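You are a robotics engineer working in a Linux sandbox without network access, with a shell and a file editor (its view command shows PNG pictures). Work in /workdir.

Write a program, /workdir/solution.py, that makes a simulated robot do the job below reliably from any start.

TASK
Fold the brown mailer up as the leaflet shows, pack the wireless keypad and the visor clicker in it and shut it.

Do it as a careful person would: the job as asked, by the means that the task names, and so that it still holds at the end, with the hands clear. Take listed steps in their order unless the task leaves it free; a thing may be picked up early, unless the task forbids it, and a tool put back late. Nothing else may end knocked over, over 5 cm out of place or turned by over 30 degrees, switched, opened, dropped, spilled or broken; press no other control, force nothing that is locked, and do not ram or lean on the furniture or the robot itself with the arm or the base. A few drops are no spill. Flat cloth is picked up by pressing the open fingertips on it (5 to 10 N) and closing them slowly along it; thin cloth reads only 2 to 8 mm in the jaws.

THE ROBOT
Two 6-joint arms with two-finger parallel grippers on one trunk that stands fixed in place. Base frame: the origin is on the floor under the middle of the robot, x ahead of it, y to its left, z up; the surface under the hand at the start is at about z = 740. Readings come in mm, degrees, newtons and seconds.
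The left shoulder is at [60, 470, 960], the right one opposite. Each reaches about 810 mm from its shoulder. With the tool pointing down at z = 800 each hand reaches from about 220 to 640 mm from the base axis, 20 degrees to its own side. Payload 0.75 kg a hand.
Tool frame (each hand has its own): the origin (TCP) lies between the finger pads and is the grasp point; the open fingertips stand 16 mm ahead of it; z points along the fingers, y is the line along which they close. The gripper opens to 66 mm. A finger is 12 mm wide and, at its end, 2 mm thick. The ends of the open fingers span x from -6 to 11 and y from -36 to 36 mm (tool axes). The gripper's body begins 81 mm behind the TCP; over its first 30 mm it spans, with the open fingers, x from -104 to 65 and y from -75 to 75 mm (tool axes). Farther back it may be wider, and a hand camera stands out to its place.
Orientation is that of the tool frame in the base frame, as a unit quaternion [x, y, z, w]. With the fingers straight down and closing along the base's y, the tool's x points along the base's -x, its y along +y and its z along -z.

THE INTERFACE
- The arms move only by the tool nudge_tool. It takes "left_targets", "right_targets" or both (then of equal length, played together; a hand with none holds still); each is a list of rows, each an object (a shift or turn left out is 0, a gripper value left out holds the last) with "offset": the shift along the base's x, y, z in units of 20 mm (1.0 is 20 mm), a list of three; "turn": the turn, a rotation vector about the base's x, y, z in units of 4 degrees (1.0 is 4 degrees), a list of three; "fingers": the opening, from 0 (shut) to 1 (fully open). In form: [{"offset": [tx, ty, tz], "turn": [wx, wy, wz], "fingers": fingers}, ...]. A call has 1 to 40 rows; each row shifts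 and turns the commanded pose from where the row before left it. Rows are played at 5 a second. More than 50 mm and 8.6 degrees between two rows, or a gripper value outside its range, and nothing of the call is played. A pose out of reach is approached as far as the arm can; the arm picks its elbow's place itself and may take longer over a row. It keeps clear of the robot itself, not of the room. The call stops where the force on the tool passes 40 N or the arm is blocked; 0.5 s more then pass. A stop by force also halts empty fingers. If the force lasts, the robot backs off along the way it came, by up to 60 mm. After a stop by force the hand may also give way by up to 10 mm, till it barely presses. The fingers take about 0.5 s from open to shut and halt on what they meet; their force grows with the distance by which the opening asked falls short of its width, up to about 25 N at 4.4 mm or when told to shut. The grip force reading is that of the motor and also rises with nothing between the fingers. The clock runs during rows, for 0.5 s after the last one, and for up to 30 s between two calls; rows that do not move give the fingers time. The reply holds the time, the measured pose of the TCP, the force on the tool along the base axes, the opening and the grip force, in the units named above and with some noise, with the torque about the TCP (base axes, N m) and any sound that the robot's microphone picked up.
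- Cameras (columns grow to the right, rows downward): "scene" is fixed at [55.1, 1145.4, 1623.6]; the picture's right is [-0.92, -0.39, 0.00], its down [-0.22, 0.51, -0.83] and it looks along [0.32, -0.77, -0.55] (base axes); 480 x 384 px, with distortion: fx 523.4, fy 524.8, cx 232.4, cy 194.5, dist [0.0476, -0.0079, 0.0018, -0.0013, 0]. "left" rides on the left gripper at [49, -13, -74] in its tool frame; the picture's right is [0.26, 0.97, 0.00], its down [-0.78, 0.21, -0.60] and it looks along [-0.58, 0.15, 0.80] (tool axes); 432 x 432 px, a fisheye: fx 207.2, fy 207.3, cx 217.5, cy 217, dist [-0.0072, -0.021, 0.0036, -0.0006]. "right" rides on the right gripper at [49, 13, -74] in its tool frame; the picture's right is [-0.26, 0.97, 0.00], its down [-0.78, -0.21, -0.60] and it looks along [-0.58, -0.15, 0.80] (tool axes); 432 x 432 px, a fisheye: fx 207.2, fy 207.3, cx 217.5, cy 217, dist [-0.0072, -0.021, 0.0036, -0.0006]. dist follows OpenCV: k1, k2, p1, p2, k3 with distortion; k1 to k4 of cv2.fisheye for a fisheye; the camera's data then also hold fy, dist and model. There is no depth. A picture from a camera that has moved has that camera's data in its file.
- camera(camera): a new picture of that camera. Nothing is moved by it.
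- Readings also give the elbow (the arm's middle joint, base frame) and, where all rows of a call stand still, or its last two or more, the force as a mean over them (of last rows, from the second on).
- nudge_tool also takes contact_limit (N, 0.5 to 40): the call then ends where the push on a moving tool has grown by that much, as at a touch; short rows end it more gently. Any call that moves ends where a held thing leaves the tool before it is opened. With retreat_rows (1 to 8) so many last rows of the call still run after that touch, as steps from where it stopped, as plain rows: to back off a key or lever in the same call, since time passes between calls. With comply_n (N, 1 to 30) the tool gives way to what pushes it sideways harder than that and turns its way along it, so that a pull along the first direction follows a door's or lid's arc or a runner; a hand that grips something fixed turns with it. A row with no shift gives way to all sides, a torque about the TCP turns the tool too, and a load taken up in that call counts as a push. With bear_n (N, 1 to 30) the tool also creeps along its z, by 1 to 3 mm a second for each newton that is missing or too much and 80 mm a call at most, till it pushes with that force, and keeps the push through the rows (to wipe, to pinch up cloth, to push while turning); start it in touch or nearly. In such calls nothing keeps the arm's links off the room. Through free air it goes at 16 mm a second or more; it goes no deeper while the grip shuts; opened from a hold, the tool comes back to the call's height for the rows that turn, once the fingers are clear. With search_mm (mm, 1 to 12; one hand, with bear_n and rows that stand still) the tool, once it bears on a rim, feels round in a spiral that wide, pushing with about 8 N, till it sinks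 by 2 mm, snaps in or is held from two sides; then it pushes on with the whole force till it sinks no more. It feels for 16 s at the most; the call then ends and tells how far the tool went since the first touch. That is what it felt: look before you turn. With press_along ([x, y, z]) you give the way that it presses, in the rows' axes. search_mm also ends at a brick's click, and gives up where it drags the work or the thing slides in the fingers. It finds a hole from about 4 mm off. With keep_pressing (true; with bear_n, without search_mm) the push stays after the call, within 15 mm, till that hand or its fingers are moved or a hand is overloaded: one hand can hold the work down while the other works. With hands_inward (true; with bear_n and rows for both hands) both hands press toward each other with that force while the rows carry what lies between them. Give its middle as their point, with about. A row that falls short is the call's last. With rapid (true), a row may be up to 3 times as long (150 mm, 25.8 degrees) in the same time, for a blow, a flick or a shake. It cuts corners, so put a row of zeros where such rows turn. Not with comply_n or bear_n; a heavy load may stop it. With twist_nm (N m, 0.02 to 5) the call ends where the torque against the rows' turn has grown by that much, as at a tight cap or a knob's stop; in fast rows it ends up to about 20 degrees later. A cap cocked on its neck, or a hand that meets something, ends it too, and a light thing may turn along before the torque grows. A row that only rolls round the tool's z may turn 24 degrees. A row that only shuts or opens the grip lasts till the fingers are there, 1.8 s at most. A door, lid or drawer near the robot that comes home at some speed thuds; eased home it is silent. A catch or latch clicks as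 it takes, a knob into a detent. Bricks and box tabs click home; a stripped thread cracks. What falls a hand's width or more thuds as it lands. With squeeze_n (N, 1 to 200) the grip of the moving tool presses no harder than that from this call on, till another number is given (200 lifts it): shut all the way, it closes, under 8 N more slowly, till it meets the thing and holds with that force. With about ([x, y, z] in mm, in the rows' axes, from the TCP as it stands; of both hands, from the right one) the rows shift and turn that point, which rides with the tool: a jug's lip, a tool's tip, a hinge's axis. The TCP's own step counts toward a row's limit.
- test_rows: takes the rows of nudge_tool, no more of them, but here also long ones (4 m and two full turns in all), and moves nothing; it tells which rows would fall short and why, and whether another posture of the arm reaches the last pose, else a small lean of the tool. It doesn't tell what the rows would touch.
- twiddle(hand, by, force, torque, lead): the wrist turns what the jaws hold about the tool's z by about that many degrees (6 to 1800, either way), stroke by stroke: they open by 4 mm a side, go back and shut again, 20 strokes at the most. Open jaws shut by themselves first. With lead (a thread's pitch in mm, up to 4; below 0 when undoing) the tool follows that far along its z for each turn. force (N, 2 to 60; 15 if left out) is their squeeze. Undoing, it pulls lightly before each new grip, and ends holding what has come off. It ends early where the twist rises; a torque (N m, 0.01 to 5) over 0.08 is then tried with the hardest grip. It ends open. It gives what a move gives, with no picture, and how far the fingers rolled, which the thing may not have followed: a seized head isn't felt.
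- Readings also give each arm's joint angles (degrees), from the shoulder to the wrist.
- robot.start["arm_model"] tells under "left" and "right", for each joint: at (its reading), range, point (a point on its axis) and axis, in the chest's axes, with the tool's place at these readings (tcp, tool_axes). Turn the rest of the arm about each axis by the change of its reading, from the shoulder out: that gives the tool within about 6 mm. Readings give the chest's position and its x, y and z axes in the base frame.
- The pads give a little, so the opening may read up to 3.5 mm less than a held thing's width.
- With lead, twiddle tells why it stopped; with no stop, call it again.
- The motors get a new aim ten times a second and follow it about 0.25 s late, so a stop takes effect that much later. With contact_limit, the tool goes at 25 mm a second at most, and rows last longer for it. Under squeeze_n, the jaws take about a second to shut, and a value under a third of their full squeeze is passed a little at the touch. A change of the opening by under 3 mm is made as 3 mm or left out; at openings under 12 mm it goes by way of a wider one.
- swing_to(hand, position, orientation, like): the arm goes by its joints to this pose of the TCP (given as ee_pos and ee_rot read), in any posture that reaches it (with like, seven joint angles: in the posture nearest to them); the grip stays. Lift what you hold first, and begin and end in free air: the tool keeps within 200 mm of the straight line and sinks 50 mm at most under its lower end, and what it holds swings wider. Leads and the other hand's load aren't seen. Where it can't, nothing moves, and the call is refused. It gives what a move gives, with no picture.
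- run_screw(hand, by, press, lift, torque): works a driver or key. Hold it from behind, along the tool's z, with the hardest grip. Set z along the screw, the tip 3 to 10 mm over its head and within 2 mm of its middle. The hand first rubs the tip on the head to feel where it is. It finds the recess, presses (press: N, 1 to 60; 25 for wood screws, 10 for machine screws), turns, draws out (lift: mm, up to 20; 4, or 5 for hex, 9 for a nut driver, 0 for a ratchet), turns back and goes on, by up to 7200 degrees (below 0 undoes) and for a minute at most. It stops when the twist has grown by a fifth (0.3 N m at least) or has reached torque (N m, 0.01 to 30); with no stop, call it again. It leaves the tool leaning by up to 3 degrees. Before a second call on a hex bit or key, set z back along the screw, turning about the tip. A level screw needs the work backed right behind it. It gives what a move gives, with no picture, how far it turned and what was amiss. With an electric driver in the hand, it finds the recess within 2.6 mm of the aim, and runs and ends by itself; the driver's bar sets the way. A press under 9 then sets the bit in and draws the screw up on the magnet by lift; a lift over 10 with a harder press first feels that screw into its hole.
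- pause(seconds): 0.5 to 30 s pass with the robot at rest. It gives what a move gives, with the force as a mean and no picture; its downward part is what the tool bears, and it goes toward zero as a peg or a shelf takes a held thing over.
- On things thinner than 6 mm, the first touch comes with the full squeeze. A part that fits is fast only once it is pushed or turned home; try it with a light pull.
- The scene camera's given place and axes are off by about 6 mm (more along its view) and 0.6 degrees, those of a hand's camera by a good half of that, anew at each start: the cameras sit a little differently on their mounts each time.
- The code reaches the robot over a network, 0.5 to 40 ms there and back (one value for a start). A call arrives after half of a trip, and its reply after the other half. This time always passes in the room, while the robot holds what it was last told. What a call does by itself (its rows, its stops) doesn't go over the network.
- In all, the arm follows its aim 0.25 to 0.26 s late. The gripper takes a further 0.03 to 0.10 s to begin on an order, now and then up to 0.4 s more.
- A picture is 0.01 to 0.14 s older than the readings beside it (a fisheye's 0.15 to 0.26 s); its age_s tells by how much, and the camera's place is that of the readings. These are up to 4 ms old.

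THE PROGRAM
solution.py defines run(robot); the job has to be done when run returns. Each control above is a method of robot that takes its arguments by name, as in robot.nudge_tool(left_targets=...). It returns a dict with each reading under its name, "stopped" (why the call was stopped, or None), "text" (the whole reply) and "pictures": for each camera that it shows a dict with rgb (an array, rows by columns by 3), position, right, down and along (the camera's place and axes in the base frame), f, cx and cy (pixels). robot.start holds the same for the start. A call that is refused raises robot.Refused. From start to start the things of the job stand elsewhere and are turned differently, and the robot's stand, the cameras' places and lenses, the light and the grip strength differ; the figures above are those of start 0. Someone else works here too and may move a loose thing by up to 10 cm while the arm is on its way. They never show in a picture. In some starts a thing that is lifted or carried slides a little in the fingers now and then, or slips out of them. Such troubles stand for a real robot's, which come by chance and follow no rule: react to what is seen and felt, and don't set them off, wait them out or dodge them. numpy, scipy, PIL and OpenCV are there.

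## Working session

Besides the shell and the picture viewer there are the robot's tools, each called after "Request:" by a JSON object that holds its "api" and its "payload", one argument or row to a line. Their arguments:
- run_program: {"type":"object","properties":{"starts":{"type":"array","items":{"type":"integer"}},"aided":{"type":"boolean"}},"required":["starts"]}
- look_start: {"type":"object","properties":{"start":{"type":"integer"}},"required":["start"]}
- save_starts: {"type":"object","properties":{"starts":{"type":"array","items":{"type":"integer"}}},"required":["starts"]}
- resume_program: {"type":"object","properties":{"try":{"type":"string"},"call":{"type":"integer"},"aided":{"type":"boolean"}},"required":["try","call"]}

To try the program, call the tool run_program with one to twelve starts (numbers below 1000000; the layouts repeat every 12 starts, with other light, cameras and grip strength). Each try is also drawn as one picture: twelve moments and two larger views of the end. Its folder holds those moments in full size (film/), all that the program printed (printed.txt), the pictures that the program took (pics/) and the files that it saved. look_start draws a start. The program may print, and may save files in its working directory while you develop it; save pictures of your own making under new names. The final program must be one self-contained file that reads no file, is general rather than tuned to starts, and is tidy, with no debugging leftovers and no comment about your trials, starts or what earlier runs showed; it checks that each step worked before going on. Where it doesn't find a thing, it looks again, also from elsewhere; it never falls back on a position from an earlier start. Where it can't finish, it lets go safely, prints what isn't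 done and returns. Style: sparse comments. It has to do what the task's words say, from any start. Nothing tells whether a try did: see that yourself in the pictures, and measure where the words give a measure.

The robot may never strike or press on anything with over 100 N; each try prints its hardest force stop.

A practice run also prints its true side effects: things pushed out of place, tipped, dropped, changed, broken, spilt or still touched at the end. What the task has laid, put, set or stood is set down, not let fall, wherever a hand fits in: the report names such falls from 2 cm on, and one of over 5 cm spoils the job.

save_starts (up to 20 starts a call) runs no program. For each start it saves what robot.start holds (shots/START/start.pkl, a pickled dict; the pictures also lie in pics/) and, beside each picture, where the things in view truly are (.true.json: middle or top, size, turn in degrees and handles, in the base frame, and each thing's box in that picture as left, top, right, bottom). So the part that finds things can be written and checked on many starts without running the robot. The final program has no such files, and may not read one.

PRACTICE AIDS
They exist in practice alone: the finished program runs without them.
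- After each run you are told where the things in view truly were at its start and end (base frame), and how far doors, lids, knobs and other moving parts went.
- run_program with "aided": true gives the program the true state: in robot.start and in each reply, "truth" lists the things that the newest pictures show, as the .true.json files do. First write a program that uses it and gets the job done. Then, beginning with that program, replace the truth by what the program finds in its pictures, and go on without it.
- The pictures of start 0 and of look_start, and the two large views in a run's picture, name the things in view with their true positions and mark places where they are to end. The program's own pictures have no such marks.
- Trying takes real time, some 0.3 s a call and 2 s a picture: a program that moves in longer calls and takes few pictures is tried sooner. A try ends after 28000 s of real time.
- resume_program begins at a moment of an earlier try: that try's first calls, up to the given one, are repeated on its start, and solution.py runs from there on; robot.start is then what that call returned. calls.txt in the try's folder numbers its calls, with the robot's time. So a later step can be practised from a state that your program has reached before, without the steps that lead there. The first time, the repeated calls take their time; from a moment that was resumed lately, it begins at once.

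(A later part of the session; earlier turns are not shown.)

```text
truly, parts that move: brown mailer right wall top turns from 90 (shut) to 0 (open) degrees: 0 at the start, -0.5 to 95.7 on the way, 91.9 at the end; brown mailer right outer wall turns from 90 (shut) to 0 (open) degrees: -0 at the start, -0.1 to 90.5 on the way, 89.6 at the end; brown mailer right inner wall turns from 90 (shut) to 0 (open) degrees: 0 at the start, -0.2 to 110.1 on the way, 87.4 at the end; brown mailer right back ear turns from 90 (shut) to 0 (open) degrees: 0 at the start, -0.1 to 143.7 on the way, 89.5 at the end; brown mailer left inner wall turns from 90 (shut) to 0 (open) degrees: 0 at the start, -1.8 to 106.5 on the way, 86.3 at the end; brown mailer right front ear turns from 90 (shut) to 0 (open) degrees: -0 at the start, -74 to 147.3 on the way, 89.5 at the end; brown mailer left wall top turns from 90 (shut) to 0 (open) degrees: 0 at the start, -1 to 99.6 on the way, 93 at the end; brown mailer right lid wing turns from 90 (shut) to 0 (open) degrees: 0 at the start, -4.5 to 147.3 on the way, 89 at the end
done, t 1778 cpu 89 stops 4 retries 1

start 90: the program ran to its end; ended at 1739 s after 1075 calls; force stops 0; side effects: none; picture: runs/072_start90/film.png
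truly, at the start (base frame, mm): brown mailer middle [331.0, 96.0, 741.0], turned -111.0 degrees; wireless keypad middle [470.0, -185.0, 749.0], turned 13.0 degrees; brown mailer inside top [334.0, 94.0, 743.0], turned -111.0 degrees; visor clicker middle [436.0, 369.0, 748.0], turned 82.0 degrees; brown mailer left inner wall middle [398.0, 269.0, 741.0], turned to 0.0 degrees (shut 90.0, open 0.0); brown mailer left wall top middle [386.0, 238.0, 741.0], turned to 0.0 degrees (shut 90.0, open 0.0); brown mailer left outer wall middle [374.0, 207.0, 741.0], turned to -0.0 degrees (shut 90.0, open 0.0); brown mailer left front ear middle [290.0, 229.0, 741.0], turned to -0.0 degrees (shut 90.0, open 0.0); brown mailer right back ear middle [371.0, -38.0, 741.0], turned to 0.0 degrees (shut 90.0, open 0.0); brown mailer right outer wall middle [288.0, -15.0, 741.0], turned to -0.0 degrees (shut 90.0, open 0.0); brown mailer right wall top middle [275.0, -47.0, 741.0], turned to 0.0 degrees (shut 90.0, open 0.0); brown mailer right inner wall middle [263.0, -78.0, 741.0], turned to 0.0 degrees (shut 90.0, open 0.0); brown mailer right lid wing middle [456.0, -60.0, 741.0], turned to 0.0 degrees (shut 90.0, open 0.0); brown mailer left back ear middle [450.0, 167.0, 741.0], turned to 0.0 degrees (shut 90.0, open 0.0); brown mailer back wall middle [412.0, 64.0, 741.0], turned to -0.0 degrees (shut 90.0, open 0.0); brown mailer right front ear middle [211.0, 24.0, 741.0], turned to -0.0 degrees (shut 90.0, open 0.0)
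truly, at the end (base frame, mm): brown mailer right wall top middle [324.0, -92.0, 802.0], turned to 92.4 degrees (shut 90.0, open 0.0); brown mailer left wall top middle [327.0, 78.0, 802.0], turned to 93.4 degrees (shut 90.0, open 0.0); brown mailer left outer wall middle [327.0, 81.0, 772.0], turned to 89.6 degrees (shut 90.0, open 0.0); brown mailer right outer wall middle [324.0, -96.0, 772.0], turned to 89.6 degrees (shut 90.0, open 0.0); brown mailer right lid wing middle [325.0, -84.0, 778.0], turned to 89.0 degrees (shut 90.0, open 0.0); brown mailer left lid wing middle [327.0, 70.0, 778.0], turned to 89.0 degrees (shut 90.0, open 0.0); brown mailer right inner wall middle [324.0, -88.0, 772.0], turned to 87.0 degrees (shut 90.0, open 0.0); brown mailer left inner wall middle [326.0, 74.0, 772.0], turned to 85.9 degrees (shut 90.0, open 0.0); brown mailer lid middle [326.0, -7.0, 800.0], turned to 91.2 degrees (shut 90.0, open 0.0); brown mailer front wall middle [268.0, -6.0, 772.0], turned to 89.2 degrees (shut 90.0, open 0.0); brown mailer back wall middle [381.0, -8.0, 772.0], turned to 91.2 degrees (shut 90.0, open 0.0); mailer leaflet middle [654.0, 465.0, 873.0], turned -90.0 degrees
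truly, parts that move: brown mailer left inner wall turns from 90 (shut) to 0 (open) degrees: 0 at the start, -0.4 to 106.3 on the way, 85.9 at the end; brown mailer left wall top turns from 90 (shut) to 0 (open) degrees: 0 at the start, -0.7 to 99.6 on the way, 93.4 at the end; brown mailer left outer wall turns from 90 (shut) to 0 (open) degrees: -0 at the start, -0.1 to 90.4 on the way, 89.6 at the end; brown mailer left front ear turns from 90 (shut) to 0 (open) degrees: -0 at the start, -75.4 to 143 on the way, 89.5 at the end; brown mailer right back ear turns from 90 (shut) to 0 (open) degrees: 0 at the start, 0 to 140.8 on the way, 89.5 at the end; brown mailer right outer wall turns from 90 (shut) to 0 (open) degrees: -0 at the start, -0.1 to 90.4 on the way, 89.6 at the end; brown mailer right wall top turns from 90 (shut) to 0 (open) degrees: 0 at the start, -0.2 to 95 on the way, 92.4 at the end; brown mailer right inner wall turns from 90 (shut) to 0 (open) degrees: 0 at the start, -0.4 to 110.9 on the way, 87 at the end
done, t 1739 cpu 78 stops 3 retries 0

start 91: the program ran to its end; ended at 1429 s after 945 calls; force stops 1, the hardest at 40 N; side effects: none; picture: runs/072_start91/film.png
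truly, at the start (base frame, mm): brown mailer middle [315.0, 5.0, 741.0], turned -84.0 degrees; wireless keypad middle [530.0, -281.0, 749.0], turned -144.0 degrees; brown mailer inside top [319.0, 5.0, 743.0], turned -84.0 degrees; visor clicker middle [429.0, 254.0, 748.0], turned 108.0 degrees; brown mailer right inner wall middle [333.0, -181.0, 741.0], turned to 0.0 degrees (shut 90.0, open 0.0); brown mailer right wall top middle [330.0, -148.0, 741.0], turned to 0.0 degrees (shut 90.0, open 0.0); brown mailer right outer wall middle [327.0, -114.0, 741.0], turned to -0.0 degrees (shut 90.0, open 0.0); brown mailer right back ear middle [411.0, -96.0, 741.0], turned to 0.0 degrees (shut 90.0, open 0.0); brown mailer right front ear middle [240.0, -113.0, 741.0], turned to -0.0 degrees (shut 90.0, open 0.0); brown mailer left outer wall middle [303.0, 123.0, 741.0], turned to -0.0 degrees (shut 90.0, open 0.0); brown mailer left wall top middle [300.0, 157.0, 741.0], turned to 0.0 degrees (shut 90.0, open 0.0); brown mailer left back ear middle [389.0, 122.0, 741.0], turned to 0.0 degrees (shut 90.0, open 0.0); brown mailer left inner wall middle [296.0, 190.0, 741.0], turned to 0.0 degrees (shut 90.0, open 0.0); brown mailer right lid wing middle [497.0, -77.0, 741.0], turned to 0.0 degrees (shut 90.0, open 0.0); brown mailer left front ear middle [219.0, 105.0, 741.0], turned to -0.0 degrees (shut 90.0, open 0.0); brown mailer back wall middle [401.0, 13.0, 741.0], turned to -0.0 degrees (shut 90.0, open 0.0)
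truly, at the end (base frame, mm): brown mailer middle [275.0, -36.0, 793.0], turned -82.0 degrees; wireless keypad middle [548.0, -307.0, 749.0], turned 150.0 degrees; visor clicker middle [436.0, 258.0, 748.0], turned -120.0 degrees; brown mailer right wall top middle [340.0, -154.0, 814.0], turned to 37.5 degrees (shut 90.0, open 0.0); brown mailer left inner wall middle [252.0, 148.0, 795.0], turned to 1.3 degrees (shut 90.0, open 0.0); brown mailer left front ear middle [278.0, 52.0, 838.0], turned to 84.4 degrees (shut 90.0, open 0.0); brown mailer left wall top middle [255.0, 115.0, 794.0], turned to 1.3 degrees (shut 90.0, open 0.0); brown mailer right inner wall middle [349.0, -125.0, 820.0], turned to 67.4 degrees (shut 90.0, open 0.0); brown mailer right front ear middle [302.0, -120.0, 837.0], turned to 87.2 degrees (shut 90.0, open 0.0); brown mailer right outer wall middle [312.0, -139.0, 803.0], turned to 52.0 degrees (shut 90.0, open 0.0); brown mailer left outer wall middle [259.0, 82.0, 794.0], turned to 0.9 degrees (shut 90.0, open 0.0); brown mailer left back ear middle [313.0, 65.0, 765.0], turned to 66.7 degrees (shut 90.0, open 0.0); brown mailer left lid wing middle [399.0, 82.0, 742.0], turned to 1.2 degrees (shut 90.0, open 0.0); brown mailer right back ear middle [339.0, -116.0, 766.0], turned to 84.2 degrees (shut 90.0, open 0.0); brown mailer front wall middle [279.0, -36.0, 860.0], turned to 84.8 degrees (shut 90.0, open 0.0); brown mailer right lid wing middle [427.0, -115.0, 742.0], turned to 0.9 degrees (shut 90.0, open 0.0)
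truly, parts that move: brown mailer right inner wall turns from 90 (shut) to 0 (open) degrees: 0 at the start, -1 to 114.8 on the way, 67.4 at the end; brown mailer right wall top turns from 90 (shut) to 0 (open) degrees: 0 at the start, -1 to 69.5 on the way, 37.5 at the end; brown mailer right outer wall turns from 90 (shut) to 0 (open) degrees: -0 at the start, -0.8 to 90.5 on the way, 52 at the end; brown mailer right back ear turns from 90 (shut) to 0 (open) degrees: 0 at the start, -0.2 to 142.5 on the way, 84.2 at the end; brown mailer right front ear turns from 90 (shut) to 0 (open) degrees: -0 at the start, -74 to 147.1 on the way, 87.2 at the end; brown mailer left outer wall turns from 90 (shut) to 0 (open) degrees: -0 at the start, -0.1 to 8.2 on the way, 0.9 at the end; brown mailer left wall top turns from 90 (shut) to 0 (open) degrees: 0 at the start, 0 to 1.4 on the way, 1.3 at the end; brown mailer left back ear turns from 90 (shut) to 0 (open) degrees: 0 at the start, 0 to 140.1 on the way, 66.7 at the end
CRASH AssertionError('box tipped') in ['attempt', 'recover', 'see']
FAILED step 6 roll the right side wall in at call 945 t 1429

start 92: the program ran to its end; ended at 2139 s after 1366 calls; force stops 0; side effects: none; picture: runs/072_start92/film.png
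truly, at the start (base frame, mm): brown mailer middle [326.0, 230.0, 741.0], turned -111.0 degrees; wireless keypad middle [424.0, -112.0, 749.0], turned -139.0 degrees; brown mailer inside top [330.0, 228.0, 743.0], turned -111.0 degrees; visor clicker middle [478.0, 489.0, 748.0], turned -10.0 degrees; brown mailer right inner wall middle [260.0, 56.0, 741.0], turned to 0.0 degrees (shut 90.0, open 0.0); brown mailer right wall top middle [272.0, 87.0, 741.0], turned to 0.0 degrees (shut 90.0, open 0.0); brown mailer right outer wall middle [284.0, 118.0, 741.0], turned to -0.0 degrees (shut 90.0, open 0.0); brown mailer right back ear middle [367.0, 96.0, 741.0], turned to 0.0 degrees (shut 90.0, open 0.0); brown mailer right front ear middle [207.0, 157.0, 741.0], turned to -0.0 degrees (shut 90.0, open 0.0); brown mailer right lid wing middle [453.0, 75.0, 741.0], turned to 0.0 degrees (shut 90.0, open 0.0); brown mailer back wall middle [408.0, 198.0, 741.0], turned to -0.0 degrees (shut 90.0, open 0.0); brown mailer front wall middle [245.0, 261.0, 741.0], turned to 0.0 degrees (shut 90.0, open 0.0); brown mailer lid middle [488.0, 168.0, 741.0], turned to -0.0 degrees (shut 90.0, open 0.0); brown mailer left inner wall middle [393.0, 403.0, 741.0], turned to 0.0 degrees (shut 90.0, open 0.0); brown mailer left wall top middle [381.0, 372.0, 741.0], turned to 0.0 degrees (shut 90.0, open 0.0); brown mailer left outer wall middle [369.0, 341.0, 741.0], turned to -0.0 degrees (shut 90.0, open 0.0)
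truly, at the end (base frame, mm): brown mailer left wall top middle [342.0, 82.0, 802.0], turned to 93.5 degrees (shut 90.0, open 0.0); brown mailer right wall top middle [336.0, -88.0, 802.0], turned to 92.1 degrees (shut 90.0, open 0.0); brown mailer left outer wall middle [343.0, 86.0, 772.0], turned to 89.6 degrees (shut 90.0, open 0.0); brown mailer left lid wing middle [343.0, 74.0, 778.0], turned to 89.0 degrees (shut 90.0, open 0.0); brown mailer right outer wall middle [336.0, -91.0, 772.0], turned to 89.6 degrees (shut 90.0, open 0.0); brown mailer left inner wall middle [342.0, 78.0, 772.0], turned to 85.8 degrees (shut 90.0, open 0.0); brown mailer right lid wing middle [337.0, -80.0, 778.0], turned to 89.0 degrees (shut 90.0, open 0.0); brown mailer right inner wall middle [337.0, -84.0, 772.0], turned to 87.2 degrees (shut 90.0, open 0.0); brown mailer lid middle [340.0, -3.0, 800.0], turned to 91.2 degrees (shut 90.0, open 0.0); brown mailer front wall middle [282.0, -1.0, 772.0], turned to 89.2 degrees (shut 90.0, open 0.0)
truly, parts that move: brown mailer right inner wall turns from 90 (shut) to 0 (open) degrees: 0 at the start, -0.2 to 109.9 on the way, 87.2 at the end; brown mailer right wall top turns from 90 (shut) to 0 (open) degrees: 0 at the start, 0 to 99 on the way, 92.1 at the end; brown mailer right outer wall turns from 90 (shut) to 0 (open) degrees: -0 at the start, -0.7 to 90.4 on the way, 89.6 at the end; brown mailer right back ear turns from 90 (shut) to 0 (open) degrees: 0 at the start, -0.2 to 140.7 on the way, 89.5 at the end; brown mailer right front ear turns from 90 (shut) to 0 (open) degrees: -0 at the start, -73 to 146.5 on the way, 89.5 at the end; brown mailer right lid wing turns from 90 (shut) to 0 (open) degrees: 0 at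 the start, -5.2 to 148 on the way, 89 at the end; brown mailer back wall turns from 90 (shut) to 0 (open) degrees: -0 at the start, -0 to 130.2 on the way, 91.2 at the end; brown mailer front wall turns from 90 (shut) to 0 (open) degrees: 0 at the start, 0 to 159.4 on the way, 89.2 at the end
done, t 2139 cpu 103 stops 6 retries 3

start 93: the program ran to its end; ended at 1012 s after 760 calls; force stops 0; side effects: wj mailer is still touched; picture: runs/072_start93/film.png
truly, at the start (base frame, mm): brown mailer middle [309.0, 34.0, 741.0], turned -94.0 degrees; wireless keypad middle [499.0, -308.0, 749.0], turned -143.0 degrees; brown mailer inside top [313.0, 33.0, 743.0], turned -94.0 degrees; visor clicker middle [303.0, 350.0, 748.0], turned 119.0 degrees; brown mailer left back ear middle [403.0, 137.0, 741.0], turned to 0.0 degrees (shut 90.0, open 0.0); brown mailer left wall top middle [321.0, 186.0, 741.0], turned to 0.0 degrees (shut 90.0, open 0.0); brown mailer left outer wall middle [319.0, 152.0, 741.0], turned to -0.0 degrees (shut 90.0, open 0.0); brown mailer left inner wall middle [324.0, 219.0, 741.0], turned to 0.0 degrees (shut 90.0, open 0.0); brown mailer right wall top middle [298.0, -119.0, 741.0], turned to 0.0 degrees (shut 90.0, open 0.0); brown mailer right outer wall middle [300.0, -85.0, 741.0], turned to -0.0 degrees (shut 90.0, open 0.0); brown mailer right inner wall middle [295.0, -152.0, 741.0], turned to 0.0 degrees (shut 90.0, open 0.0); brown mailer right back ear middle [386.0, -83.0, 741.0], turned to 0.0 degrees (shut 90.0, open 0.0); brown mailer left lid wing middle [490.0, 119.0, 741.0], turned to 0.0 degrees (shut 90.0, open 0.0); brown mailer back wall middle [396.0, 27.0, 741.0], turned to -0.0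 degrees (shut 90.0, open 0.0); brown mailer left front ear middle [233.0, 150.0, 741.0], turned to -0.0 degrees (shut 90.0, open 0.0); brown mailer right front ear middle [216.0, -69.0, 741.0], turned to -0.0 degrees (shut 90.0, open 0.0)
truly, at the end (base frame, mm): brown mailer middle [381.0, -24.0, 741.0], turned -96.0 degrees; wireless keypad middle [496.0, -348.0, 749.0], turned 90.0 degrees; brown mailer inside top [385.0, -25.0, 743.0], turned -96.0 degrees; visor clicker middle [303.0, 350.0, 748.0], turned 119.0 degrees; brown mailer right outer wall middle [368.0, -143.0, 742.0], turned to 0.1 degrees (shut 90.0, open 0.0); brown mailer right front ear middle [284.0, -125.0, 742.0], turned to 0.2 degrees (shut 90.0, open 0.0); brown mailer front wall middle [294.0, -15.0, 742.0], turned to 0.3 degrees (shut 90.0, open 0.0); brown mailer right wall top middle [365.0, -176.0, 742.0], turned to 0.6 degrees (shut 90.0, open 0.0); brown mailer right back ear middle [454.0, -143.0, 742.0], turned to 0.6 degrees (shut 90.0, open 0.0); brown mailer back wall middle [467.0, -33.0, 742.0], turned to 0.3 degrees (shut 90.0, open 0.0); brown mailer right inner wall middle [361.0, -209.0, 742.0], turned to -0.1 degrees (shut 90.0, open 0.0); brown mailer left outer wall middle [393.0, 94.0, 742.0], turned to 0.4 degrees (shut 90.0, open 0.0); brown mailer left front ear middle [307.0, 94.0, 742.0], turned to 0.0 degrees (shut 90.0, open 0.0); brown mailer left back ear middle [477.0, 76.0, 742.0], turned to 0.6 degrees (shut 90.0, open 0.0); brown mailer right lid wing middle [543.0, -141.0, 742.0], turned to 0.7 degrees (shut 90.0, open 0.0); brown mailer lid middle [552.0, -42.0, 742.0], turned to -0.4 degrees (shut 90.0, open 0.0)
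truly, parts that move: brown mailer left back ear turns from 90 (shut) to 0 (open) degrees: 0 at the start, 0 to 0.6 on the way, 0.6 at the end; brown mailer left wall top turns from 90 (shut) to 0 (open) degrees: 0 at the start, -0.1 to 0.8 on the way, 0.7 at the end; brown mailer left outer wall turns from 90 (shut) to 0 (open) degrees: -0 at the start, -0.1 to 0.6 on the way, 0.4 at the end; brown mailer left inner wall turns from 90 (shut) to 0 (open) degrees: 0 at the start, -0.1 to 0 on the way, -0.1 at the end; brown mailer right wall top turns from 90 (shut) to 0 (open) degrees: 0 at the start, 0 to 0.8 on the way, 0.6 at the end; brown mailer right outer wall turns from 90 (shut) to 0 (open) degrees: -0 at the start, -0.1 to 0.6 on the way, 0.1 at the end; brown mailer right inner wall turns from 90 (shut) to 0 (open) degrees: 0 at the start, -0.1 to 0 on the way, -0.1 at the end; brown mailer right back ear turns from 90 (shut) to 0 (open) degrees: 0 at the start, 0 to 1.4 on the way, 0.6 at the end
FAILED step 2 raise the back wall at call 760 t 1011

start 94: the program ran to its end; ended at 2080 s after 1341 calls; force stops 0; side effects: none; picture: runs/072_start94/film.png
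truly, at the start (base frame, mm): brown mailer middle [442.0, -7.0, 741.0], turned -145.0 degrees; wireless keypad middle [355.0, -295.0, 749.0], turned -79.0 degrees; brown mailer inside top [444.0, -11.0, 743.0], turned -145.0 degrees; visor clicker middle [677.0, 215.0, 748.0], turned -93.0 degrees; brown mailer right back ear middle [402.0, -141.0, 741.0], turned to 0.0 degrees (shut 90.0, open 0.0); brown mailer right lid wing middle [461.0, -206.0, 741.0], turned to 0.0 degrees (shut 90.0, open 0.0); brown mailer right inner wall middle [290.0, -115.0, 741.0], turned to 0.0 degrees (shut 90.0, open 0.0); brown mailer right wall top middle [317.0, -96.0, 741.0], turned to 0.0 degrees (shut 90.0, open 0.0); brown mailer right outer wall middle [345.0, -77.0, 741.0], turned to -0.0 degrees (shut 90.0, open 0.0); brown mailer back wall middle [492.0, -78.0, 741.0], turned to -0.0 degrees (shut 90.0, open 0.0); brown mailer lid middle [542.0, -148.0, 741.0], turned to -0.0 degrees (shut 90.0, open 0.0); brown mailer right front ear middle [303.0, -1.0, 741.0], turned to -0.0 degrees (shut 90.0, open 0.0); brown mailer tuck flap middle [589.0, -214.0, 741.0], turned to -0.0 degrees (shut 90.0, open 0.0); brown mailer front wall middle [392.0, 63.0, 741.0], turned to 0.0 degrees (shut 90.0, open 0.0); brown mailer left lid wing middle [623.0, -91.0, 741.0], turned to 0.0 degrees (shut 90.0, open 0.0); brown mailer left back ear middle [581.0, -13.0, 741.0], turned to 0.0 degrees (shut 90.0, open 0.0)
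truly, at the end (base frame, mm): brown mailer right wall top middle [399.0, -116.0, 802.0], turned to 93.5 degrees (shut 90.0, open 0.0); brown mailer left wall top middle [394.0, 55.0, 802.0], turned to 93.5 degrees (shut 90.0, open 0.0); brown mailer right outer wall middle [400.0, -119.0, 772.0], turned to 89.6 degrees (shut 90.0, open 0.0); brown mailer right lid wing middle [400.0, -108.0, 778.0], turned to 89.0 degrees (shut 90.0, open 0.0); brown mailer left outer wall middle [394.0, 58.0, 772.0], turned to 89.6 degrees (shut 90.0, open 0.0); brown mailer right inner wall middle [399.0, -112.0, 772.0], turned to 85.8 degrees (shut 90.0, open 0.0); brown mailer left lid wing middle [395.0, 47.0, 778.0], turned to 89.0 degrees (shut 90.0, open 0.0); brown mailer left inner wall middle [394.0, 51.0, 772.0], turned to 85.8 degrees (shut 90.0, open 0.0); brown mailer lid middle [397.0, -30.0, 800.0], turned to 91.4 degrees (shut 90.0, open 0.0); brown mailer front wall middle [340.0, -32.0, 772.0], turned to 89.3 degrees (shut 90.0, open 0.0); brown mailer back wall middle [453.0, -29.0, 772.0], turned to 91.0 degrees (shut 90.0, open 0.0)
truly, parts that move: brown mailer right back ear turns from 90 (shut) to 0 (open) degrees: 0 at the start, -0.2 to 140.2 on the way, 89.5 at the end; brown mailer right lid wing turns from 90 (shut) to 0 (open) degrees: 0 at the start, -3.7 to 144.4 on the way, 89 at the end; brown mailer right inner wall turns from 90 (shut) to 0 (open) degrees: 0 at the start, -0.2 to 111.5 on the way, 85.8 at the end; brown mailer right wall top turns from 90 (shut) to 0 (open) degrees: 0 at the start, -0.5 to 95 on the way, 93.5 at the end; brown mailer right outer wall turns from 90 (shut) to 0 (open) degrees: -0 at the start, -0.3 to 90.4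 on the way, 89.6 at the end; brown mailer back wall turns from 90 (shut) to 0 (open) degrees: -0 at the start, -0 to 134 on the way, 91 at the end; brown mailer lid turns from 90 (shut) to 0 (open) degrees: -0 at the start, -3.4 to 91.4 on the way, 91.4 at the end; brown mailer right front ear turns from 90 (shut) to 0 (open) degrees: -0 at the start, -70.8 to 147.8 on the way, 89.5 at the end
done, t 2080 cpu 94 stops 3 retries 2

start 95: the program ran to its end; ended at 1996 s after 1224 calls; force stops 0; side effects: none; picture: runs/072_start95/film.png
truly, at the start (base frame, mm): brown mailer middle [240.0, 119.0, 741.0], turned -88.0 degrees; wireless keypad middle [450.0, -162.0, 749.0], turned 43.0 degrees; brown mailer inside top [244.0, 120.0, 743.0], turned -88.0 degrees; visor clicker middle [347.0, 335.0, 748.0], turned 41.0 degrees; mailer leaflet middle [554.0, 415.0, 873.0], turned -90.0 degrees; brown mailer right outer wall middle [245.0, 0.0, 742.0], turned to 0.0 degrees (shut 90.0, open 0.0); brown mailer right back ear middle [330.0, 13.0, 741.0], turned to 0.0 degrees (shut 90.0, open 0.0); brown mailer right wall top middle [246.0, -33.0, 742.0], turned to -0.0 degrees (shut 90.0, open 0.0); brown mailer right inner wall middle [247.0, -67.0, 742.0], turned to 0.0 degrees (shut 90.0, open 0.0); brown mailer right front ear middle [159.0, 6.0, 742.0], turned to 0.0 degrees (shut 90.0, open 0.0); brown mailer right lid wing middle [417.0, 27.0, 742.0], turned to 0.0 degrees (shut 90.0, open 0.0); brown mailer back wall middle [327.0, 123.0, 741.0], turned to 0.0 degrees (shut 90.0, open 0.0); brown mailer left inner wall middle [233.0, 305.0, 742.0], turned to 0.0 degrees (shut 90.0, open 0.0); brown mailer left lid wing middle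 [409.0, 225.0, 742.0], turned to 0.0 degrees (shut 90.0, open 0.0); brown mailer left back ear middle [321.0, 232.0, 742.0], turned to 0.0 degrees (shut 90.0, open 0.0); brown mailer lid middle [412.0, 126.0, 742.0], turned to 0.0 degrees (shut 90.0, open 0.0)
truly, at the end (base frame, mm): brown mailer left wall top middle [339.0, 82.0, 802.0], turned to 93.5 degrees (shut 90.0, open 0.0); brown mailer right wall top middle [341.0, -88.0, 802.0], turned to 92.3 degrees (shut 90.0, open 0.0); brown mailer left outer wall middle [339.0, 86.0, 772.0], turned to 89.6 degrees (shut 90.0, open 0.0); brown mailer right outer wall middle [341.0, -91.0, 772.0], turned to 89.6 degrees (shut 90.0, open 0.0); brown mailer left lid wing middle [340.0, 75.0, 778.0], turned to 89.0 degrees (shut 90.0, open 0.0); brown mailer right lid wing middle [341.0, -80.0, 778.0], turned to 89.2 degrees (shut 90.0, open 0.0); brown mailer left inner wall middle [339.0, 79.0, 772.0], turned to 85.8 degrees (shut 90.0, open 0.0); brown mailer right inner wall middle [341.0, -84.0, 772.0], turned to 87.0 degrees (shut 90.0, open 0.0); brown mailer lid middle [340.0, -3.0, 800.0], turned to 91.2 degrees (shut 90.0, open 0.0); brown mailer front wall middle [283.0, -4.0, 772.0], turned to 89.2 degrees (shut 90.0, open 0.0); brown mailer back wall middle [396.0, -2.0, 772.0], turned to 91.2 degrees (shut 90.0, open 0.0); mailer leaflet middle [568.0, 431.0, 873.0], turned -87.0 degrees
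truly, parts that move: brown mailer right outer wall turns from 90 (shut) to 0 (open) degrees: 0 at the start, -2.4 to 90.4 on the way, 89.6 at the end; brown mailer right back ear turns from 90 (shut) to 0 (open) degrees: 0 at the start, -0.2 to 142.8 on the way, 89.5 at the end; brown mailer right wall top turns from 90 (shut) to 0 (open) degrees: -0 at the start, -0.2 to 99.5 on the way, 92.3 at the end; brown mailer right inner wall turns from 90 (shut) to 0 (open) degrees: 0 at the start, -1.8 to 110.6 on the way, 87 at the end; brown mailer right front ear turns from 90 (shut) to 0 (open) degrees: 0 at the start, -72.8 to 146.8 on the way, 89.5 at the end; brown mailer right lid wing turns from 90 (shut) to 0 (open) degrees: 0 at the start, -1.4 to 150.5 on the way, 89.2 at the end; brown mailer back wall turns from 90 (shut) to 0 (open) degrees: 0 at the start, 0 to 129 on the way, 91.2 at the end; brown mailer left inner wall turns from 90 (shut) to 0 (open) degrees: 0 at the start, -1.4 to 107 on the way, 85.8 at the end
done, t 1996 cpu 91 stops 3 retries 1
```

```bash
cd /workdir; for s in 84 86; do echo == $s; sed -n '/MARK 10/,$p' runs/072_start$s/log.txt | cut -c1-175 | grep -v "^MARK" | head -48; done
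```

```text
== 84
[1038] hold_box: box=333,-7,-90 | saw lid=3 Lwing=-2 0.72  
[1047] wing: box=332,-7,-90 Lwing=148 lid=-4 | l tip [ 44.8  37.4 112.4] aim [ 43.9  34.9 110.8] F [ 5.9 -5.7  2.9] w 0.0
[1058] wing: front=90 Lwing=89 lid=-2 | saw Lwing=90 lid=1 0.72  
[1079] hold_box: box=333,-7,-90 lid=-1 | saw lid=2 tuck=2 0.72  
  tuck grip 2.0
[1093] twisted: box=333,-8,-90 back=90 lid=2 tuck=115 | r tip [ 46.3  32.7 162.1] aim [ 47.   32.2 160.2] F [ 6.4 -3.8  7.8] w 2.0
[1103] tuck: tuck=67 | saw lid=7 tuck=62 0.74 OFF lid=7/2 
[1110] wing: back=89 lid=-4 Rwing=147 | r tip [ 44.9  36.7 112.2] aim [ 43.9  32.8 109.3] F [ 2.6 -2.7 -3.2] w 0.0
[1121] wing: box=333,-7,-90 lid=-1 Rwing=89 | saw Rwing=89 lid=2 0.78  
[1128] shut:  | saw lid=4 tuck=62 0.79 OFF lid=4/-1 
  choose right (-45, 72, -30, -45) 2.8
[1165] check_wings: box=332,-7,-90 back=91 lid=42 tuck=114 | saw lid=32 tuck=119 0.51 OFF back=98/91 lid=32/42 
Trying to shut the lid: a wing catches on its wall
   ^ at 1165 ['shut', 'close', 'check_wings']
[1168] failed:  | l tip [-28.6 -17.  115.4] aim [-28.1 -16.8 113.8] F [-4.5  1.3  4. ] w 41.4
[1177] recover: box=324,-7,-92 lid=22 tuck=68 | saw lid=23 tuck=67 0.65  
[1186] recover:  | saw lid=24 tuck=66 0.81  
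The mailer stays where it is: the right hand has no room
Trying to shut the lid: the right hand has no room
   ^ at 1186 ['shut', 'wing', 'hold_box', 'hold', 'choose']
[1189] failed:  | l tip [226.3 -39.  212.4] aim [225.3 -40.2 212.1] F [-2.4  5.9  0.2] w 65.5
[1192] recover:  | saw lid=24 Lwing=86 0.78  
[1198] recover:  | saw lid=24 Lwing=89 0.80  
The mailer stays where it is: the right hand has no room
Trying to shut the lid: the right hand has no room
   ^ at 1198 ['shut', 'wing', 'hold_box', 'hold', 'choose']
[1201] failed:  | l tip [224.8 -41.7 211.4] aim [225.1 -42.5 212.1] F [-2.8  5.6 -0.1] w 65.5
[1204] recover:  | saw lid=23 Lwing=85 0.79  
[1210] recover:  | saw lid=23 Lwing=87 0.81  
The mailer stays where it is: the right hand has no room
Trying to shut the lid: the right hand has no room
   ^ at 1210 ['shut', 'wing', 'hold_box', 'hold', 'choose']
[1213] failed:  | l tip [224.3 -41.8 211.5] aim [225.3 -43.  212.1] F [-3.   6.   0.3] w 65.5
[1216] recover:  | saw lid=23 Lwing=86 0.79  
[1222] recover:  | saw lid=23 Lwing=87 0.81  
The mailer stays where it is: the right hand has no room
Trying to shut the lid: the right hand has no room
   ^ at 1222 ['shut', 'wing', 'hold_box', 'hold', 'choose']
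[1225] failed:  | l tip [223.7 -40.2 212.1] aim [225.2 -42.6 212.1] F [-3.4  5.8 -0.1] w 65.5
[1228] recover:  | saw lid=23 Lwing=87 0.79  
[1234] recover:  | saw lid=23 Lwing=89 0.81  
The mailer stays where it is: the right hand has no room
Trying to shut the lid: the right hand has no room
   ^ at 1234 ['shut', 'wing', 'hold_box', 'hold', 'choose']
[1237] failed:  | l tip [225.  -42.  212.3] aim [225.1 -42.7 212.1] F [-2.4  5.5 -0. ] w 65.5
FAILED step 14 shut the lid at call 1237 t 1942
== 86
[1308] hold_box: Linner=86 | saw lid=3 Lwing=-3 0.65  
[1316] wing: back=89 Lwing=147 lid=-4 | l tip [ 44.1  36.  110.2] aim [ 43.9  32.8 110.5] F [ 5.4 -5.2  2.8] w 0.0
[1327] wing: front=90 Lwing=88 lid=-2 | saw Lwing=93 lid=1 0.65  
  choose left ((0, 0), 25, 14, 193) 3.2
[1347] hold_box:  | saw lid=1 tuck=-1 0.77  
  tuck grip 1.9
[1356] twisted: back=90 lid=1 tuck=114 | r tip [ 46.8  33.  160.2] aim [ 47.   32.2 160.2] F [ 3.1 -4.7  4.5] w 2.0
[1366] tuck: tuck=68 | saw lid=4 tuck=63 0.82  
[1373] wing: back=89 lid=-3 Rwing=147 tuck=64 | r tip [ 43.3  35.3 112.1] aim [ 43.9  31.4 110. ] F [-1.4  4.1 -5.8] w 0.0
[1384] wing: lid=-1 Rwing=86 | saw Rwing=87 lid=-2 0.78  
[1391] shut: box=385,-41,-91 | saw lid=1 tuck=62 0.77  
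  choose left (-35, 63, -24, -45) 3.6
[1425] check_wings: box=382,-41,-91 back=91 lid=42 Rwing=88 tuck=118 | saw lid=35 tuck=116 0.58 OFF lid=35/42 
Trying to shut the lid: a wing catches on its wall
   ^ at 1425 ['shut', 'close', 'check_wings']
[1428] failed:  | r tip [-25.6 -14.5 113.9] aim [-24.9 -14.4 113.8] F [-4.9  2.6  4.3] w 41.3
  [1431] ODD stopped in row 6 (right hand): the held thing left the tool; the commanded pose is now the measured one
[1438] recover: box=374,-48,-89 lid=28 Rwing=86 tuck=76 | saw lid=31 tuck=61 0.63 OFF tuck=61/76 
[1450] recover: lid=21 tuck=70 | saw lid=22 tuck=67 0.73  
  choose right (0, 28) -5.7
[1466] move_to: box=391,-43,-90 back=90 lid=17 Rinner=87 Rtop=92 tuck=60 | saw  0.76  
  choose right ((-13, -8), 9, 90, 180) -4.2
[1481] hold_box: box=428,-34,-78 front=91 Rinner=88 | saw lid=17 Lwing=88 0.78  
[1489] wing: box=442,-46,-83 Lwing=117 | l tip [ 44.8  22.3 103.9] aim [ 44.1  17.9 101.3] F [ 6.5 -3.9  3. ] w 0.0
[1500] wing: box=444,-47,-84 Lwing=88 | saw Lwing=85 lid=15 0.83  
  choose right (0, 28) 2.2
[1521] move_to: box=389,-41,-91 Rtop=91 | saw  0.77  
  choose left ((6, -3), 30, 24, 208) -0.1
Trying to shut the lid: the left hand finds no free way
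   ^ at 1523 ['shut', 'wing', 'hold_box', 'hold', 'bear', 'reach', 'travel']
[1526] failed:  | r tip [227.6 -34.6 213.3] aim [227.5 -35.7 212. ] F [-1.   4.2 -0.8] w 65.6
[1529] recover:  | saw lid=17 Rwing=82 0.77 OFF front=85/91 
[1536] recover:  | saw lid=17 Rwing=83 0.73  
  choose left ((6, -3), 30, 24, 208) 0.3
Trying to shut the lid: the left hand finds no free way
   ^ at 1537 ['shut', 'wing', 'hold_box', 'hold', 'bear', 'reach', 'travel']
[1540] failed:  | r tip [225.2 -42.7 212.9] aim [225.4 -43.2 212. ] F [-1.5  6.  -0.3] w 65.6
[1543] recover:  | saw lid=18 Rwing=82 0.78 OFF front=85/91 
[1550] recover:  | saw lid=17 Rwing=84 0.74  
  choose left ((6, -3), 30, 24, 208) 0.7
Trying to shut the lid: the left hand finds no free way
   ^ at 1551 ['shut', 'wing', 'hold_box', 'hold', 'bear', 'reach', 'travel']
[1554] failed:  | r tip [225.4 -41.9 212.7] aim [225.4 -43.  212. ] F [-1.8  5.8 -0.2] w 65.6
[1557] recover:  | saw lid=18 Rwing=84 0.78 OFF front=85/91 
[1564] recover:  | saw lid=17 Rwing=82 0.76  
  choose left ((0, 0), 30, 24, 208) -0.9
Trying to shut the lid: the left hand finds no free way
   ^ at 1565 ['shut', 'wing', 'hold_box', 'hold', 'bear', 'reach', 'travel']
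```

```bash
cd /workdir && for s in 87 91; do echo == $s; sed -n '/MARK 5/,$p' runs/072_start$s/log.txt | cut -c1-185 | grep -v "^MARK" | head -42; done
```

```text
== 87
  hook z 0.4 in -1.5 up -5.3 6.0
[578] lift: Router=1 | saw Router=1 Rtop=-1 Rinner=-0 0.74  
  hook z 0.4 in -1.8 up -3.9 6.0
[597] lift: box=369,12,-89 Router=10 | saw Router=12 Rtop=-2 Rinner=-2 0.74  
[617] raise_side: Rinner=1 Router=51 Rtop=3 | saw Router=48 Rtop=6 Rinner=5 0.71  
[628] curl: back=63 front=70 Rbe=96 Rfe=98 Router=93 | r tip [86.5 -4.1 66.4] aim [83.5 -0.  65.7] F [-0.1 -0.2  1.3] w 0.0
[643] curl_side: box=369,13,-89 Rbe=83 Rfe=85 Router=54 | saw Router=52 Rtop=13 Rinner=-3 back=64 front=70 0.75  
  [662] ODD stopped in row 39 (right hand): the held thing left the tool; the commanded pose is now the measured one
[668] u5: box=374,16,-89 back=92 front=72 Lbe=81 Rbe=90 Rfe=91 Rinner=112 Rwing=-3 Router=90 Rtop=28 | r tip [66.8 -4.3 32.6] aim [72.2 -8.  25. ] F [ 8.  -4.5 15. ] w 39.3
[672] close: box=372,9,-89 front=73 Lbe=73 Lfe=84 Rfe=89 Rinner=115 Rtop=33 | r tip [78.5 -6.  33.1] aim [85.5 -8.  26.2] F [-13.6   6.3   3.1] w 29.2
[683] side_wall: front=74 lid=-1 Rbe=89 Rinner=69 Router=89 Rtop=24 | saw Router=88 Rtop=27 Rinner=63 0.65  
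Trying to roll the right side wall in: the right side wall does not lock
   ^ at 683 ['side_wall']
[686] failed:  | r tip [221.3 -43.5 211.5] aim [221.4 -43.9 212. ] F [-3.   7.  -0.2] w 66.0
[692] recover: back=76 Lbe=74 Rbe=86 Rfe=85 Rinner=68 Rtop=22 | saw Router=53 Rtop=32 Rinner=58 back=76 0.68  
[701] recover: Rbe=83 Rwing=-1 Router=54 | saw Router=54 Rtop=35 Rinner=55 back=77 0.75 OFF Rinner=55/68 
  [722] ODD right hand out of reach, approached as far as the arm can: row 8 (row 8: joint 6 at its end (1 is at the shoulder); short by 6.0 mm and 2.0 degrees)
Trying to roll the right side wall in: a hand is blocked
   ^ at 722 ['side_wall', 'roll_side', 'go', 'run', 'send', 'play', 'lose_track']
[725] failed: box=373,8,-90 back=92 Lbe=73 Rbe=88 | r tip [103.1  -7.1  79.5] aim [103.1  -7.1  79.5] F [ 4.9 -4.5  3.2] w 51.4
Trying to roll the right side wall in: the right arm cannot reach
   ^ at 727 ['recover', 'back_off', 'move', 'follow', 'joint_path']
[730] failed: Lbe=74 | r tip [101.4  -6.9  79.8] aim [103.1  -7.1  79.5] F [ 3.2 -2.4  2.5] w 37.4
[739] recover: box=373,11,-90 Lbe=72 Rbe=83 Router=52 | saw Router=51 Rtop=39 Rinner=50 back=77 0.59 OFF Rtop=39/22 Rinner=50/68 
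[751] recover: back=76 | saw Router=50 Rtop=35 Rinner=56 back=77 0.77 OFF Rtop=35/22 
Trying to roll the right side wall in: the right arm cannot reach
   ^ at 773 ['side_wall', 'roll_side', 'go', 'joint_path']
[776] failed: box=376,11,-91 back=92 Lbe=71 lid=0 Rbe=88 | r tip [132.6  -9.6  81.5] aim [132.7 -10.8  81. ] F [-0.4 -0.5 -1.6] w 61.9
[785] recover: box=377,11,-91 back=76 Lbe=69 | saw Router=52 Rtop=25 Rinner=64 back=78 0.61  
[795] recover: Rbe=83 | saw Router=50 Rtop=32 Rinner=59 back=77 0.77  
The mailer stays where it is: the hands cannot slide the mailer
Trying to roll the right side wall in: the right arm cannot reach
   ^ at 816 ['side_wall', 'roll_side', 'go', 'joint_path']
[819] failed: TILT 1 box=380,10,-92 back=92 Lbe=67 Rbe=88 | r tip [133.3  -9.9  81.3] aim [133.6 -10.8  80.7] F [-2.8  2.8 -0.6] w 61.9
[828] recover: back=76 Lbe=66 | saw Router=50 Rtop=34 Rinner=54 back=79 0.56 OFF Rinner=54/68 
[838] recover: Rbe=83 | saw Router=50 Rtop=34 Rinner=57 back=77 0.77  
The mailer stays where it is: the hands cannot slide the mailer
Trying to roll the right side wall in: the right arm cannot reach
   ^ at 860 ['side_wall', 'roll_side', 'go', 'joint_path']
[863] failed: box=381,9,-93 back=79 Lbe=65 | r tip [133.7 -11.   80.8] aim [133.5 -10.8  80.5] F [ 1.4 -1.6 -0.2] w 61.9
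FAILED step 6 roll the right side wall in at call 863 t 1365
== 91
  hook z 1.3 in -1.6 up -4.1 6.0
[805] lift: box=394,-24,-89 Rinner=-1 Router=1 Rtop=-1 | saw Router=2 Rtop=-3 Rinner=-2 0.77  
  hook z 1.3 in -1.5 up -4.8 6.0
[820] lift: Rinner=0 Rtop=0 | saw Router=2 Rtop=-2 Rinner=-0 0.77  
  hook z 1.3 in -1.4 up -4.2 6.0
[836] lift: Router=11 | saw Router=12 Rtop=-2 Rinner=-1 0.77  
[855] raise_side: box=395,-24,-89 Rinner=1 Router=50 Rtop=1 | saw Router=42 Rtop=12 Rinner=6 0.73 OFF Router=42/50 
[864] curl: back=55 front=87 Rbe=92 Rfe=90 Rinner=2 Router=90 Rtop=25 | r tip [85.2 -0.5 69.4] aim [83.5 -0.  65.7] F [0.6 0.8 5.9] w 0.0
[879] curl_side: box=395,-25,-89 Lwing=0 Rbe=84 Rfe=87 Rinner=1 Router=51 Rtop=20 | saw Router=50 Rtop=15 Rinner=10 back=54 front=85 0.89  
[898] u5: box=397,-19,-89 back=81 Lbe=79 Rbe=89 Rfe=89 Rinner=80 Router=88 Rtop=69 | r tip [69.3 -8.3 28.2] aim [72.2 -8.  25. ] F [ 3.4 -2.4  2.5] w 38.4
  [899] ODD stopped in row 7 (right hand): the held thing left the tool; the commanded pose is now the measured one
  [901] ODD stopped in row 2 (right hand): the held thing left the tool; the commanded pose is now the measured one
[906] close: box=396,-29,-88 back=82 Lbe=68 Rbe=90 Rfe=90 Rinner=115 Router=90 Rtop=65 | r tip [88.2 -8.  24.4] aim [85.5 -8.  26.2] F [-1.4  0.2  0. ] w 8.7
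[911] S10: box=397,-29,-88 Rinner=114 Rtop=66 | r tip [88.7 -7.8 13.1] aim [88.2 -8.  17.4] F [ 0.3 -0.2 11.5] w 9.3
[917] S15: Rinner=113 Rtop=67 | r tip [88.6 -7.8 12.7] aim [88.2 -8.  12.2] F [ 1.5  0.5 19.3] w 9.0
  [920] ODD stopped in row 3 (right hand): the force on the tool passed its limit at 40 N (the readings are from after the stop); the commanded pose is now the measured one
Trying to roll the right side wall in: a hand is blocked
   ^ at 920 ['side_wall', 'seat_side', 'go', 'run', 'send', 'play', 'lose_track']
[923] failed:  | r tip [88.3 -7.4 12.5] aim [88.3 -7.4 12.5] F [ 4.4 -2.6  1.3] w 8.7
[932] recover: TILT 11 box=391,-42,-89 back=81 Lbe=66 Linner=1 Louter=3 Ltop=1 Rbe=89 Rfe=89 Rinner=96 Router=88 Rtop=53 | saw Router=87 Rtop=13 Rinner=19 back=74 0.49 OFF Rinner=19/96 
[945] recover: TILT 66 box=275,-36,-82 front=85 Lbe=67 Lfe=84 Lwing=1 Louter=1 Rbe=84 Rfe=87 Rinner=67 Rwing=1 Router=52 Rtop=38 | saw Router=87 Rtop=13 Rinner=19 back=74 0.19 OFF Rinne
Traceback (most recent call last):
  File "solution.py", line 2551, in play
    try: ok = W.attempt(*step)
              ~~~~~~~~~^^^^^^^
  File "solution.py", line 2414, in attempt
    self.recover()
    ~~~~~~~~~~~~^^
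  File "solution.py", line 2407, in recover
    self.see(*creases, closely=True, unsure=True)
    ~~~~~~~~^^^^^^^^^^^^^^^^^^^^^^^^^^^^^^^^^^^^^
  File "solution.py", line 2519, in see
    assert R.truth['brown mailer'].get('tilt', 0) < 40, 'box tipped'
           ^^^^^^^^^^^^^^^^^^^^^^^^^^^^^^^^^^^^^^^^^^^
AssertionError: box tipped

CRASH AssertionError('box tipped') in ['attempt', 'recover', 'see']
FAILED step 6 roll the right side wall in at call 945 t 1429
```

```bash
cd /workdir && sed -n '/MARK 0/,$p' runs/072_start93/log.txt | cut -c1-165 | head -40; grep -h -A1 "hook z" runs/072_start*/log.txt | grep -v "^--" | paste - - | grep "saw back\|saw front" | sed 's/\[[0-9]*\] lift://; s/box=[-0-9,]*//' | cut -c1-130 | grep -v 093 | head -70
```

```text
MARK 0 call 72 t 126 cpu 16
spot [386. -22.] -91.0
blank [307.8  35.4] -94.2 scene 264 0.92
item clicker [302.1 352.  118.2] 0.94
item clicker [301.9 352.4 118.6] 0.97
item keypad [ 498.1 -306.4 -143. ] 0.9
item keypad [ 498.2 -306.6 -142.9] 0.97
aside keypad (494, -344, 90) (0, 0, 0)
blank [307.9  34.4] -94.1 scene 265 0.9
item clicker [451.9 214.9  92. ] 0.0
item keypad [ 495.1 -345.8   89.7] 0.91
slide [-70. -10.   3.] [125.   0.   3.] (0, 0)
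  slid [array([ 1.7,  0.8, -1.1]), array([-0.7, -1.6, -1. ])]
blank [384.6 -19.4] -91.4 scene 289 0.95
item clicker [302.1 352.5 118.5] 0.97
item keypad [ 494.9 -345.6   89.5] 0.91
[167] make_room: box=386,-21,-92 Rtop=1 | saw  0.79  
MARK 1 call 167 t 287 cpu 30
[181] back_wall:  | saw  0.73  
  hook z -1.9 in -3.2 up -18.7 6.0
[202] lift: box=377,-18,-94 Rbe=1 Router=1 | saw back=1 Rbe=-2 0.71  
  hook z -1.5 in -3.0 up -20.1 6.0
[218] lift: box=367,-15,-97 Louter=1 Rbe=0 Rwing=1 Router=0 Rtop=0 | saw back=1 Rbe=-2 0.72  
Trying to raise the back wall: the mailer has slipped
   ^ at 218 ['back_wall', 'lift']
[221] failed:  | r tip [231.2 -19.8 212.2] aim [229.4 -19.9 211.9] F [-3.1  5.5  0. ] w 66.1
[227] recover:  | saw back=3 Rbe=-0 0.69  
[236] recover: Lwing=1 | saw back=2 Rbe=-1 0.81  
slide [-125.    0.    3.] [125.   0.   3.] (0, 0)
  slid [array([ 0.5,  0.5, -0.1]), array([ 0.4,  0. , -0.9])]
[279] move_to: box=387,-24,-92 Louter=0 Ltop=1 Rtop=1 | saw  0.79  
[297] back_wall: box=388,-24,-92 | saw  0.70  
  hook z -1.7 in -3.4 up -18.2 6.0
[315] lift: box=380,-22,-95 Rbe=1 | saw back=2 Rbe=-1 0.69  
  hook z -1.7 in -2.7 up -20.1 6.0
[331] lift: box=374,-21,-97 Rtop=0 | saw back=1 Rbe=-3 0.72  
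Trying to raise the back wall: the mailer has slipped
   ^ at 331 ['back_wall', 'lift']
[334] failed:  | r tip [230.6 -27.7 213.3] aim [228.1 -28.3 211.9] F [-3.   5.4 -0.1] w 66.1
[340] recover:  | saw back=3 Rbe=0 0.70  
  hook z 7.9 in -6.0 up -22.7 6.0	  Ltop=0 Rbe=1 | saw back=-0 Rbe=-0 0.69  
  hook z 1.1 in -0.7 up -4.6 6.0	  back=5 lid=-2 Rbe=0 | saw back=6 Rbe=-1 0.67  
  hook z 2.0 in 0.7 up -3.4 6.0	  front=22 | saw front=20 0.79  
  hook z 4.9 in -2.1 up -17.2 6.0	  back=4 lid=-2 | saw back=5 Rbe=-2 0.64  
  hook z -0.3 in -2.1 up -6.1 6.0	  back=7 front=1 lid=-1 Rwing=-1 | saw back=8 Rbe=-2 0.62  
  hook z 6.0 in -6.0 up -11.3 6.0	  | saw front=1 0.71  
  hook z -0.7 in -1.1 up 0.3 6.0	 front=23 | saw front=22 0.72  
  hook z -0.1 in -4.7 up -20.0 6.0	  Louter=1 lid=1 Rbe=1 | saw back=0 Rbe=-1 0.67  
  hook z 0.1 in -1.5 up -17.2 6.0	  Louter=0 lid=0 Rtop=0 | saw back=1 Rbe=-2 0.66  
  hook z -0.3 in -1.7 up -20.0 6.0	  back=2 Rbe=0 | saw back=3 Rbe=-2 0.64  
  hook z -0.0 in -3.2 up -8.0 6.0	  back=6 lid=-2 Rwing=-1 | saw back=5 Rbe=-1 0.65  
  hook z 0.2 in -1.7 up -3.8 6.0	  front=23 | saw front=23 0.68  
  hook z 2.6 in 0.1 up -0.4 6.0	  back=8 lid=-2 | saw back=8 Rbe=-2 0.62  
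  hook z 0.5 in -2.0 up -1.4 6.0	  front=17 | saw front=17 0.64  
  hook z 1.4 in -2.9 up -19.8 6.0	  back=3 lid=-1 | saw back=3 Rbe=-1 0.58  
  hook z 1.1 in -1.5 up -6.3 6.0	  back=6 lid=-2 Rwing=-1 | saw back=6 Rbe=-1 0.60  
  hook z 0.5 in -0.2 up 0.6 6.0	 front=22 | saw front=17 0.68  
  hook z 1.2 in -1.3 up -1.4 6.0	  back=7 lid=-2 | saw back=7 Rbe=-2 0.66  
  hook z -0.4 in -0.1 up -3.0 6.0	 front=24 | saw front=18 0.69 OFF front=18/24 
  hook z -0.2 in -0.4 up -13.6 6.0	  back=5 front=1 lid=-2 | saw back=5 Rbe=-0 0.65  
  hook z 6.4 in -1.2 up -6.3 6.0	 back=9 Rbe=4 Rwing=-1 Rtop=0 | saw back=11 Rbe=3 0.64  
  hook z -1.2 in -1.4 up -3.8 6.0	 front=25 | saw front=21 0.78  
  hook z 1.4 in -1.0 up -15.8 6.0	  | saw back=-1 Rbe=-0 0.70  
  hook z 1.6 in -1.9 up -18.3 6.0	  Louter=1 Rbe=1 Rtop=0 | saw back=1 Rbe=-1 0.67  
  hook z 1.6 in -1.7 up -18.8 6.0	  back=1 Rbe=0 | saw back=1 Rbe=-2 0.67  
  hook z 1.6 in -1.5 up -21.5 6.0	  back=0 Rbe=1 | saw back=1 Rbe=-1 0.66  
  hook z 1.3 in -1.5 up -20.9 6.0	  back=1 Ltop=0 Rbe=0 Rwing=1 | saw back=0 Rbe=-1 0.69  
  hook z 1.5 in -1.8 up -7.5 6.0	  back=6 lid=-2 Rwing=0 | saw back=5 Rbe=-2 0.65  
  hook z 0.5 in -1.8 up -7.8 6.0	  | saw front=1 0.82  
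  hook z 0.7 in -1.7 up -2.7 6.0	 front=25 | saw front=21 0.83  
  hook z 0.3 in 0.0 up -16.9 6.0	  Ltop=0 Router=1 Rtop=0 | saw back=0 Rbe=-1 0.53  
  hook z 0.1 in -0.9 up -18.2 6.0	  back=2 Louter=1 lid=-1 Router=0 | saw back=2 Rbe=-1 0.54  
  hook z 0.2 in -1.9 up -8.3 6.0	  back=6 lid=-2 Rwing=-1 | saw back=5 Rbe=-1 0.54  
  hook z 0.3 in -1.5 up -6.8 6.0	  back=7 lid=-1 Rbe=3 | saw back=7 Rbe=1 0.53  
  hook z 0.3 in -1.7 up -0.2 6.0	  front=21 | saw front=18 0.63  
  hook z -1.9 in -3.2 up -18.7 6.0	  Rbe=1 Router=1 | saw back=1 Rbe=-2 0.71  
  hook z -1.5 in -3.0 up -20.1 6.0	  Louter=1 Rbe=0 Rwing=1 Router=0 Rtop=0 | saw back=1 Rbe=-2 0.72  
  hook z -1.7 in -3.4 up -18.2 6.0	  Rbe=1 | saw back=2 Rbe=-1 0.69  
  hook z -1.7 in -2.7 up -20.1 6.0	  Rtop=0 | saw back=1 Rbe=-3 0.72  
  hook z -2.0 in -2.8 up -22.7 6.0	  Rbe=0 | saw back=1 Rbe=-3 0.69  
  hook z -1.7 in -1.1 up -19.1 6.0	  Lbe=1 Rtop=0 | saw back=1 Rbe=-4 0.72  
  hook z -1.6 in -4.2 up -25.0 6.0	  Rtop=0 | saw back=1 Rbe=-2 0.69  
  hook z -1.4 in -2.9 up -21.1 6.0	  | saw back=1 Rbe=-2 0.72  
  hook z -1.7 in -3.0 up -24.1 6.0	  Rbe=1 | saw back=2 Rbe=-3 0.69  
  hook z -1.7 in -0.8 up -19.6 6.0	  Rtop=0 | saw back=2 Rbe=-1 0.71  
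  hook z -1.8 in -4.6 up -20.8 6.0	  Lbe=1 | saw back=1 Rbe=-3 0.69  
  hook z -0.5 in -0.6 up -21.9 6.0	  Rbe=1 | saw back=1 Rbe=-1 0.67  
  hook z -0.4 in -0.9 up -20.8 6.0	  back=2 Rbe=0 | saw back=2 Rbe=-1 0.66  
  hook z -0.7 in -1.0 up -6.2 6.0	  back=6 front=1 lid=-2 Rwing=-1 Rtop=0 | saw back=6 Rbe=-1 0.65  
  hook z -4.0 in -0.4 up -2.7 0.0	  front=22 | saw front=22 0.73  
  hook z 1.8 in -0.7 up -5.1 6.0	  back=5 lid=-2 | saw back=6 Rbe=1 0.56  
  hook z 0.1 in -0.7 up -6.9 6.0	 back=70 front=6 | saw front=4 0.71  
  hook z 0.3 in -2.1 up -4.8 6.0	  front=24 | saw front=23 0.70  
```

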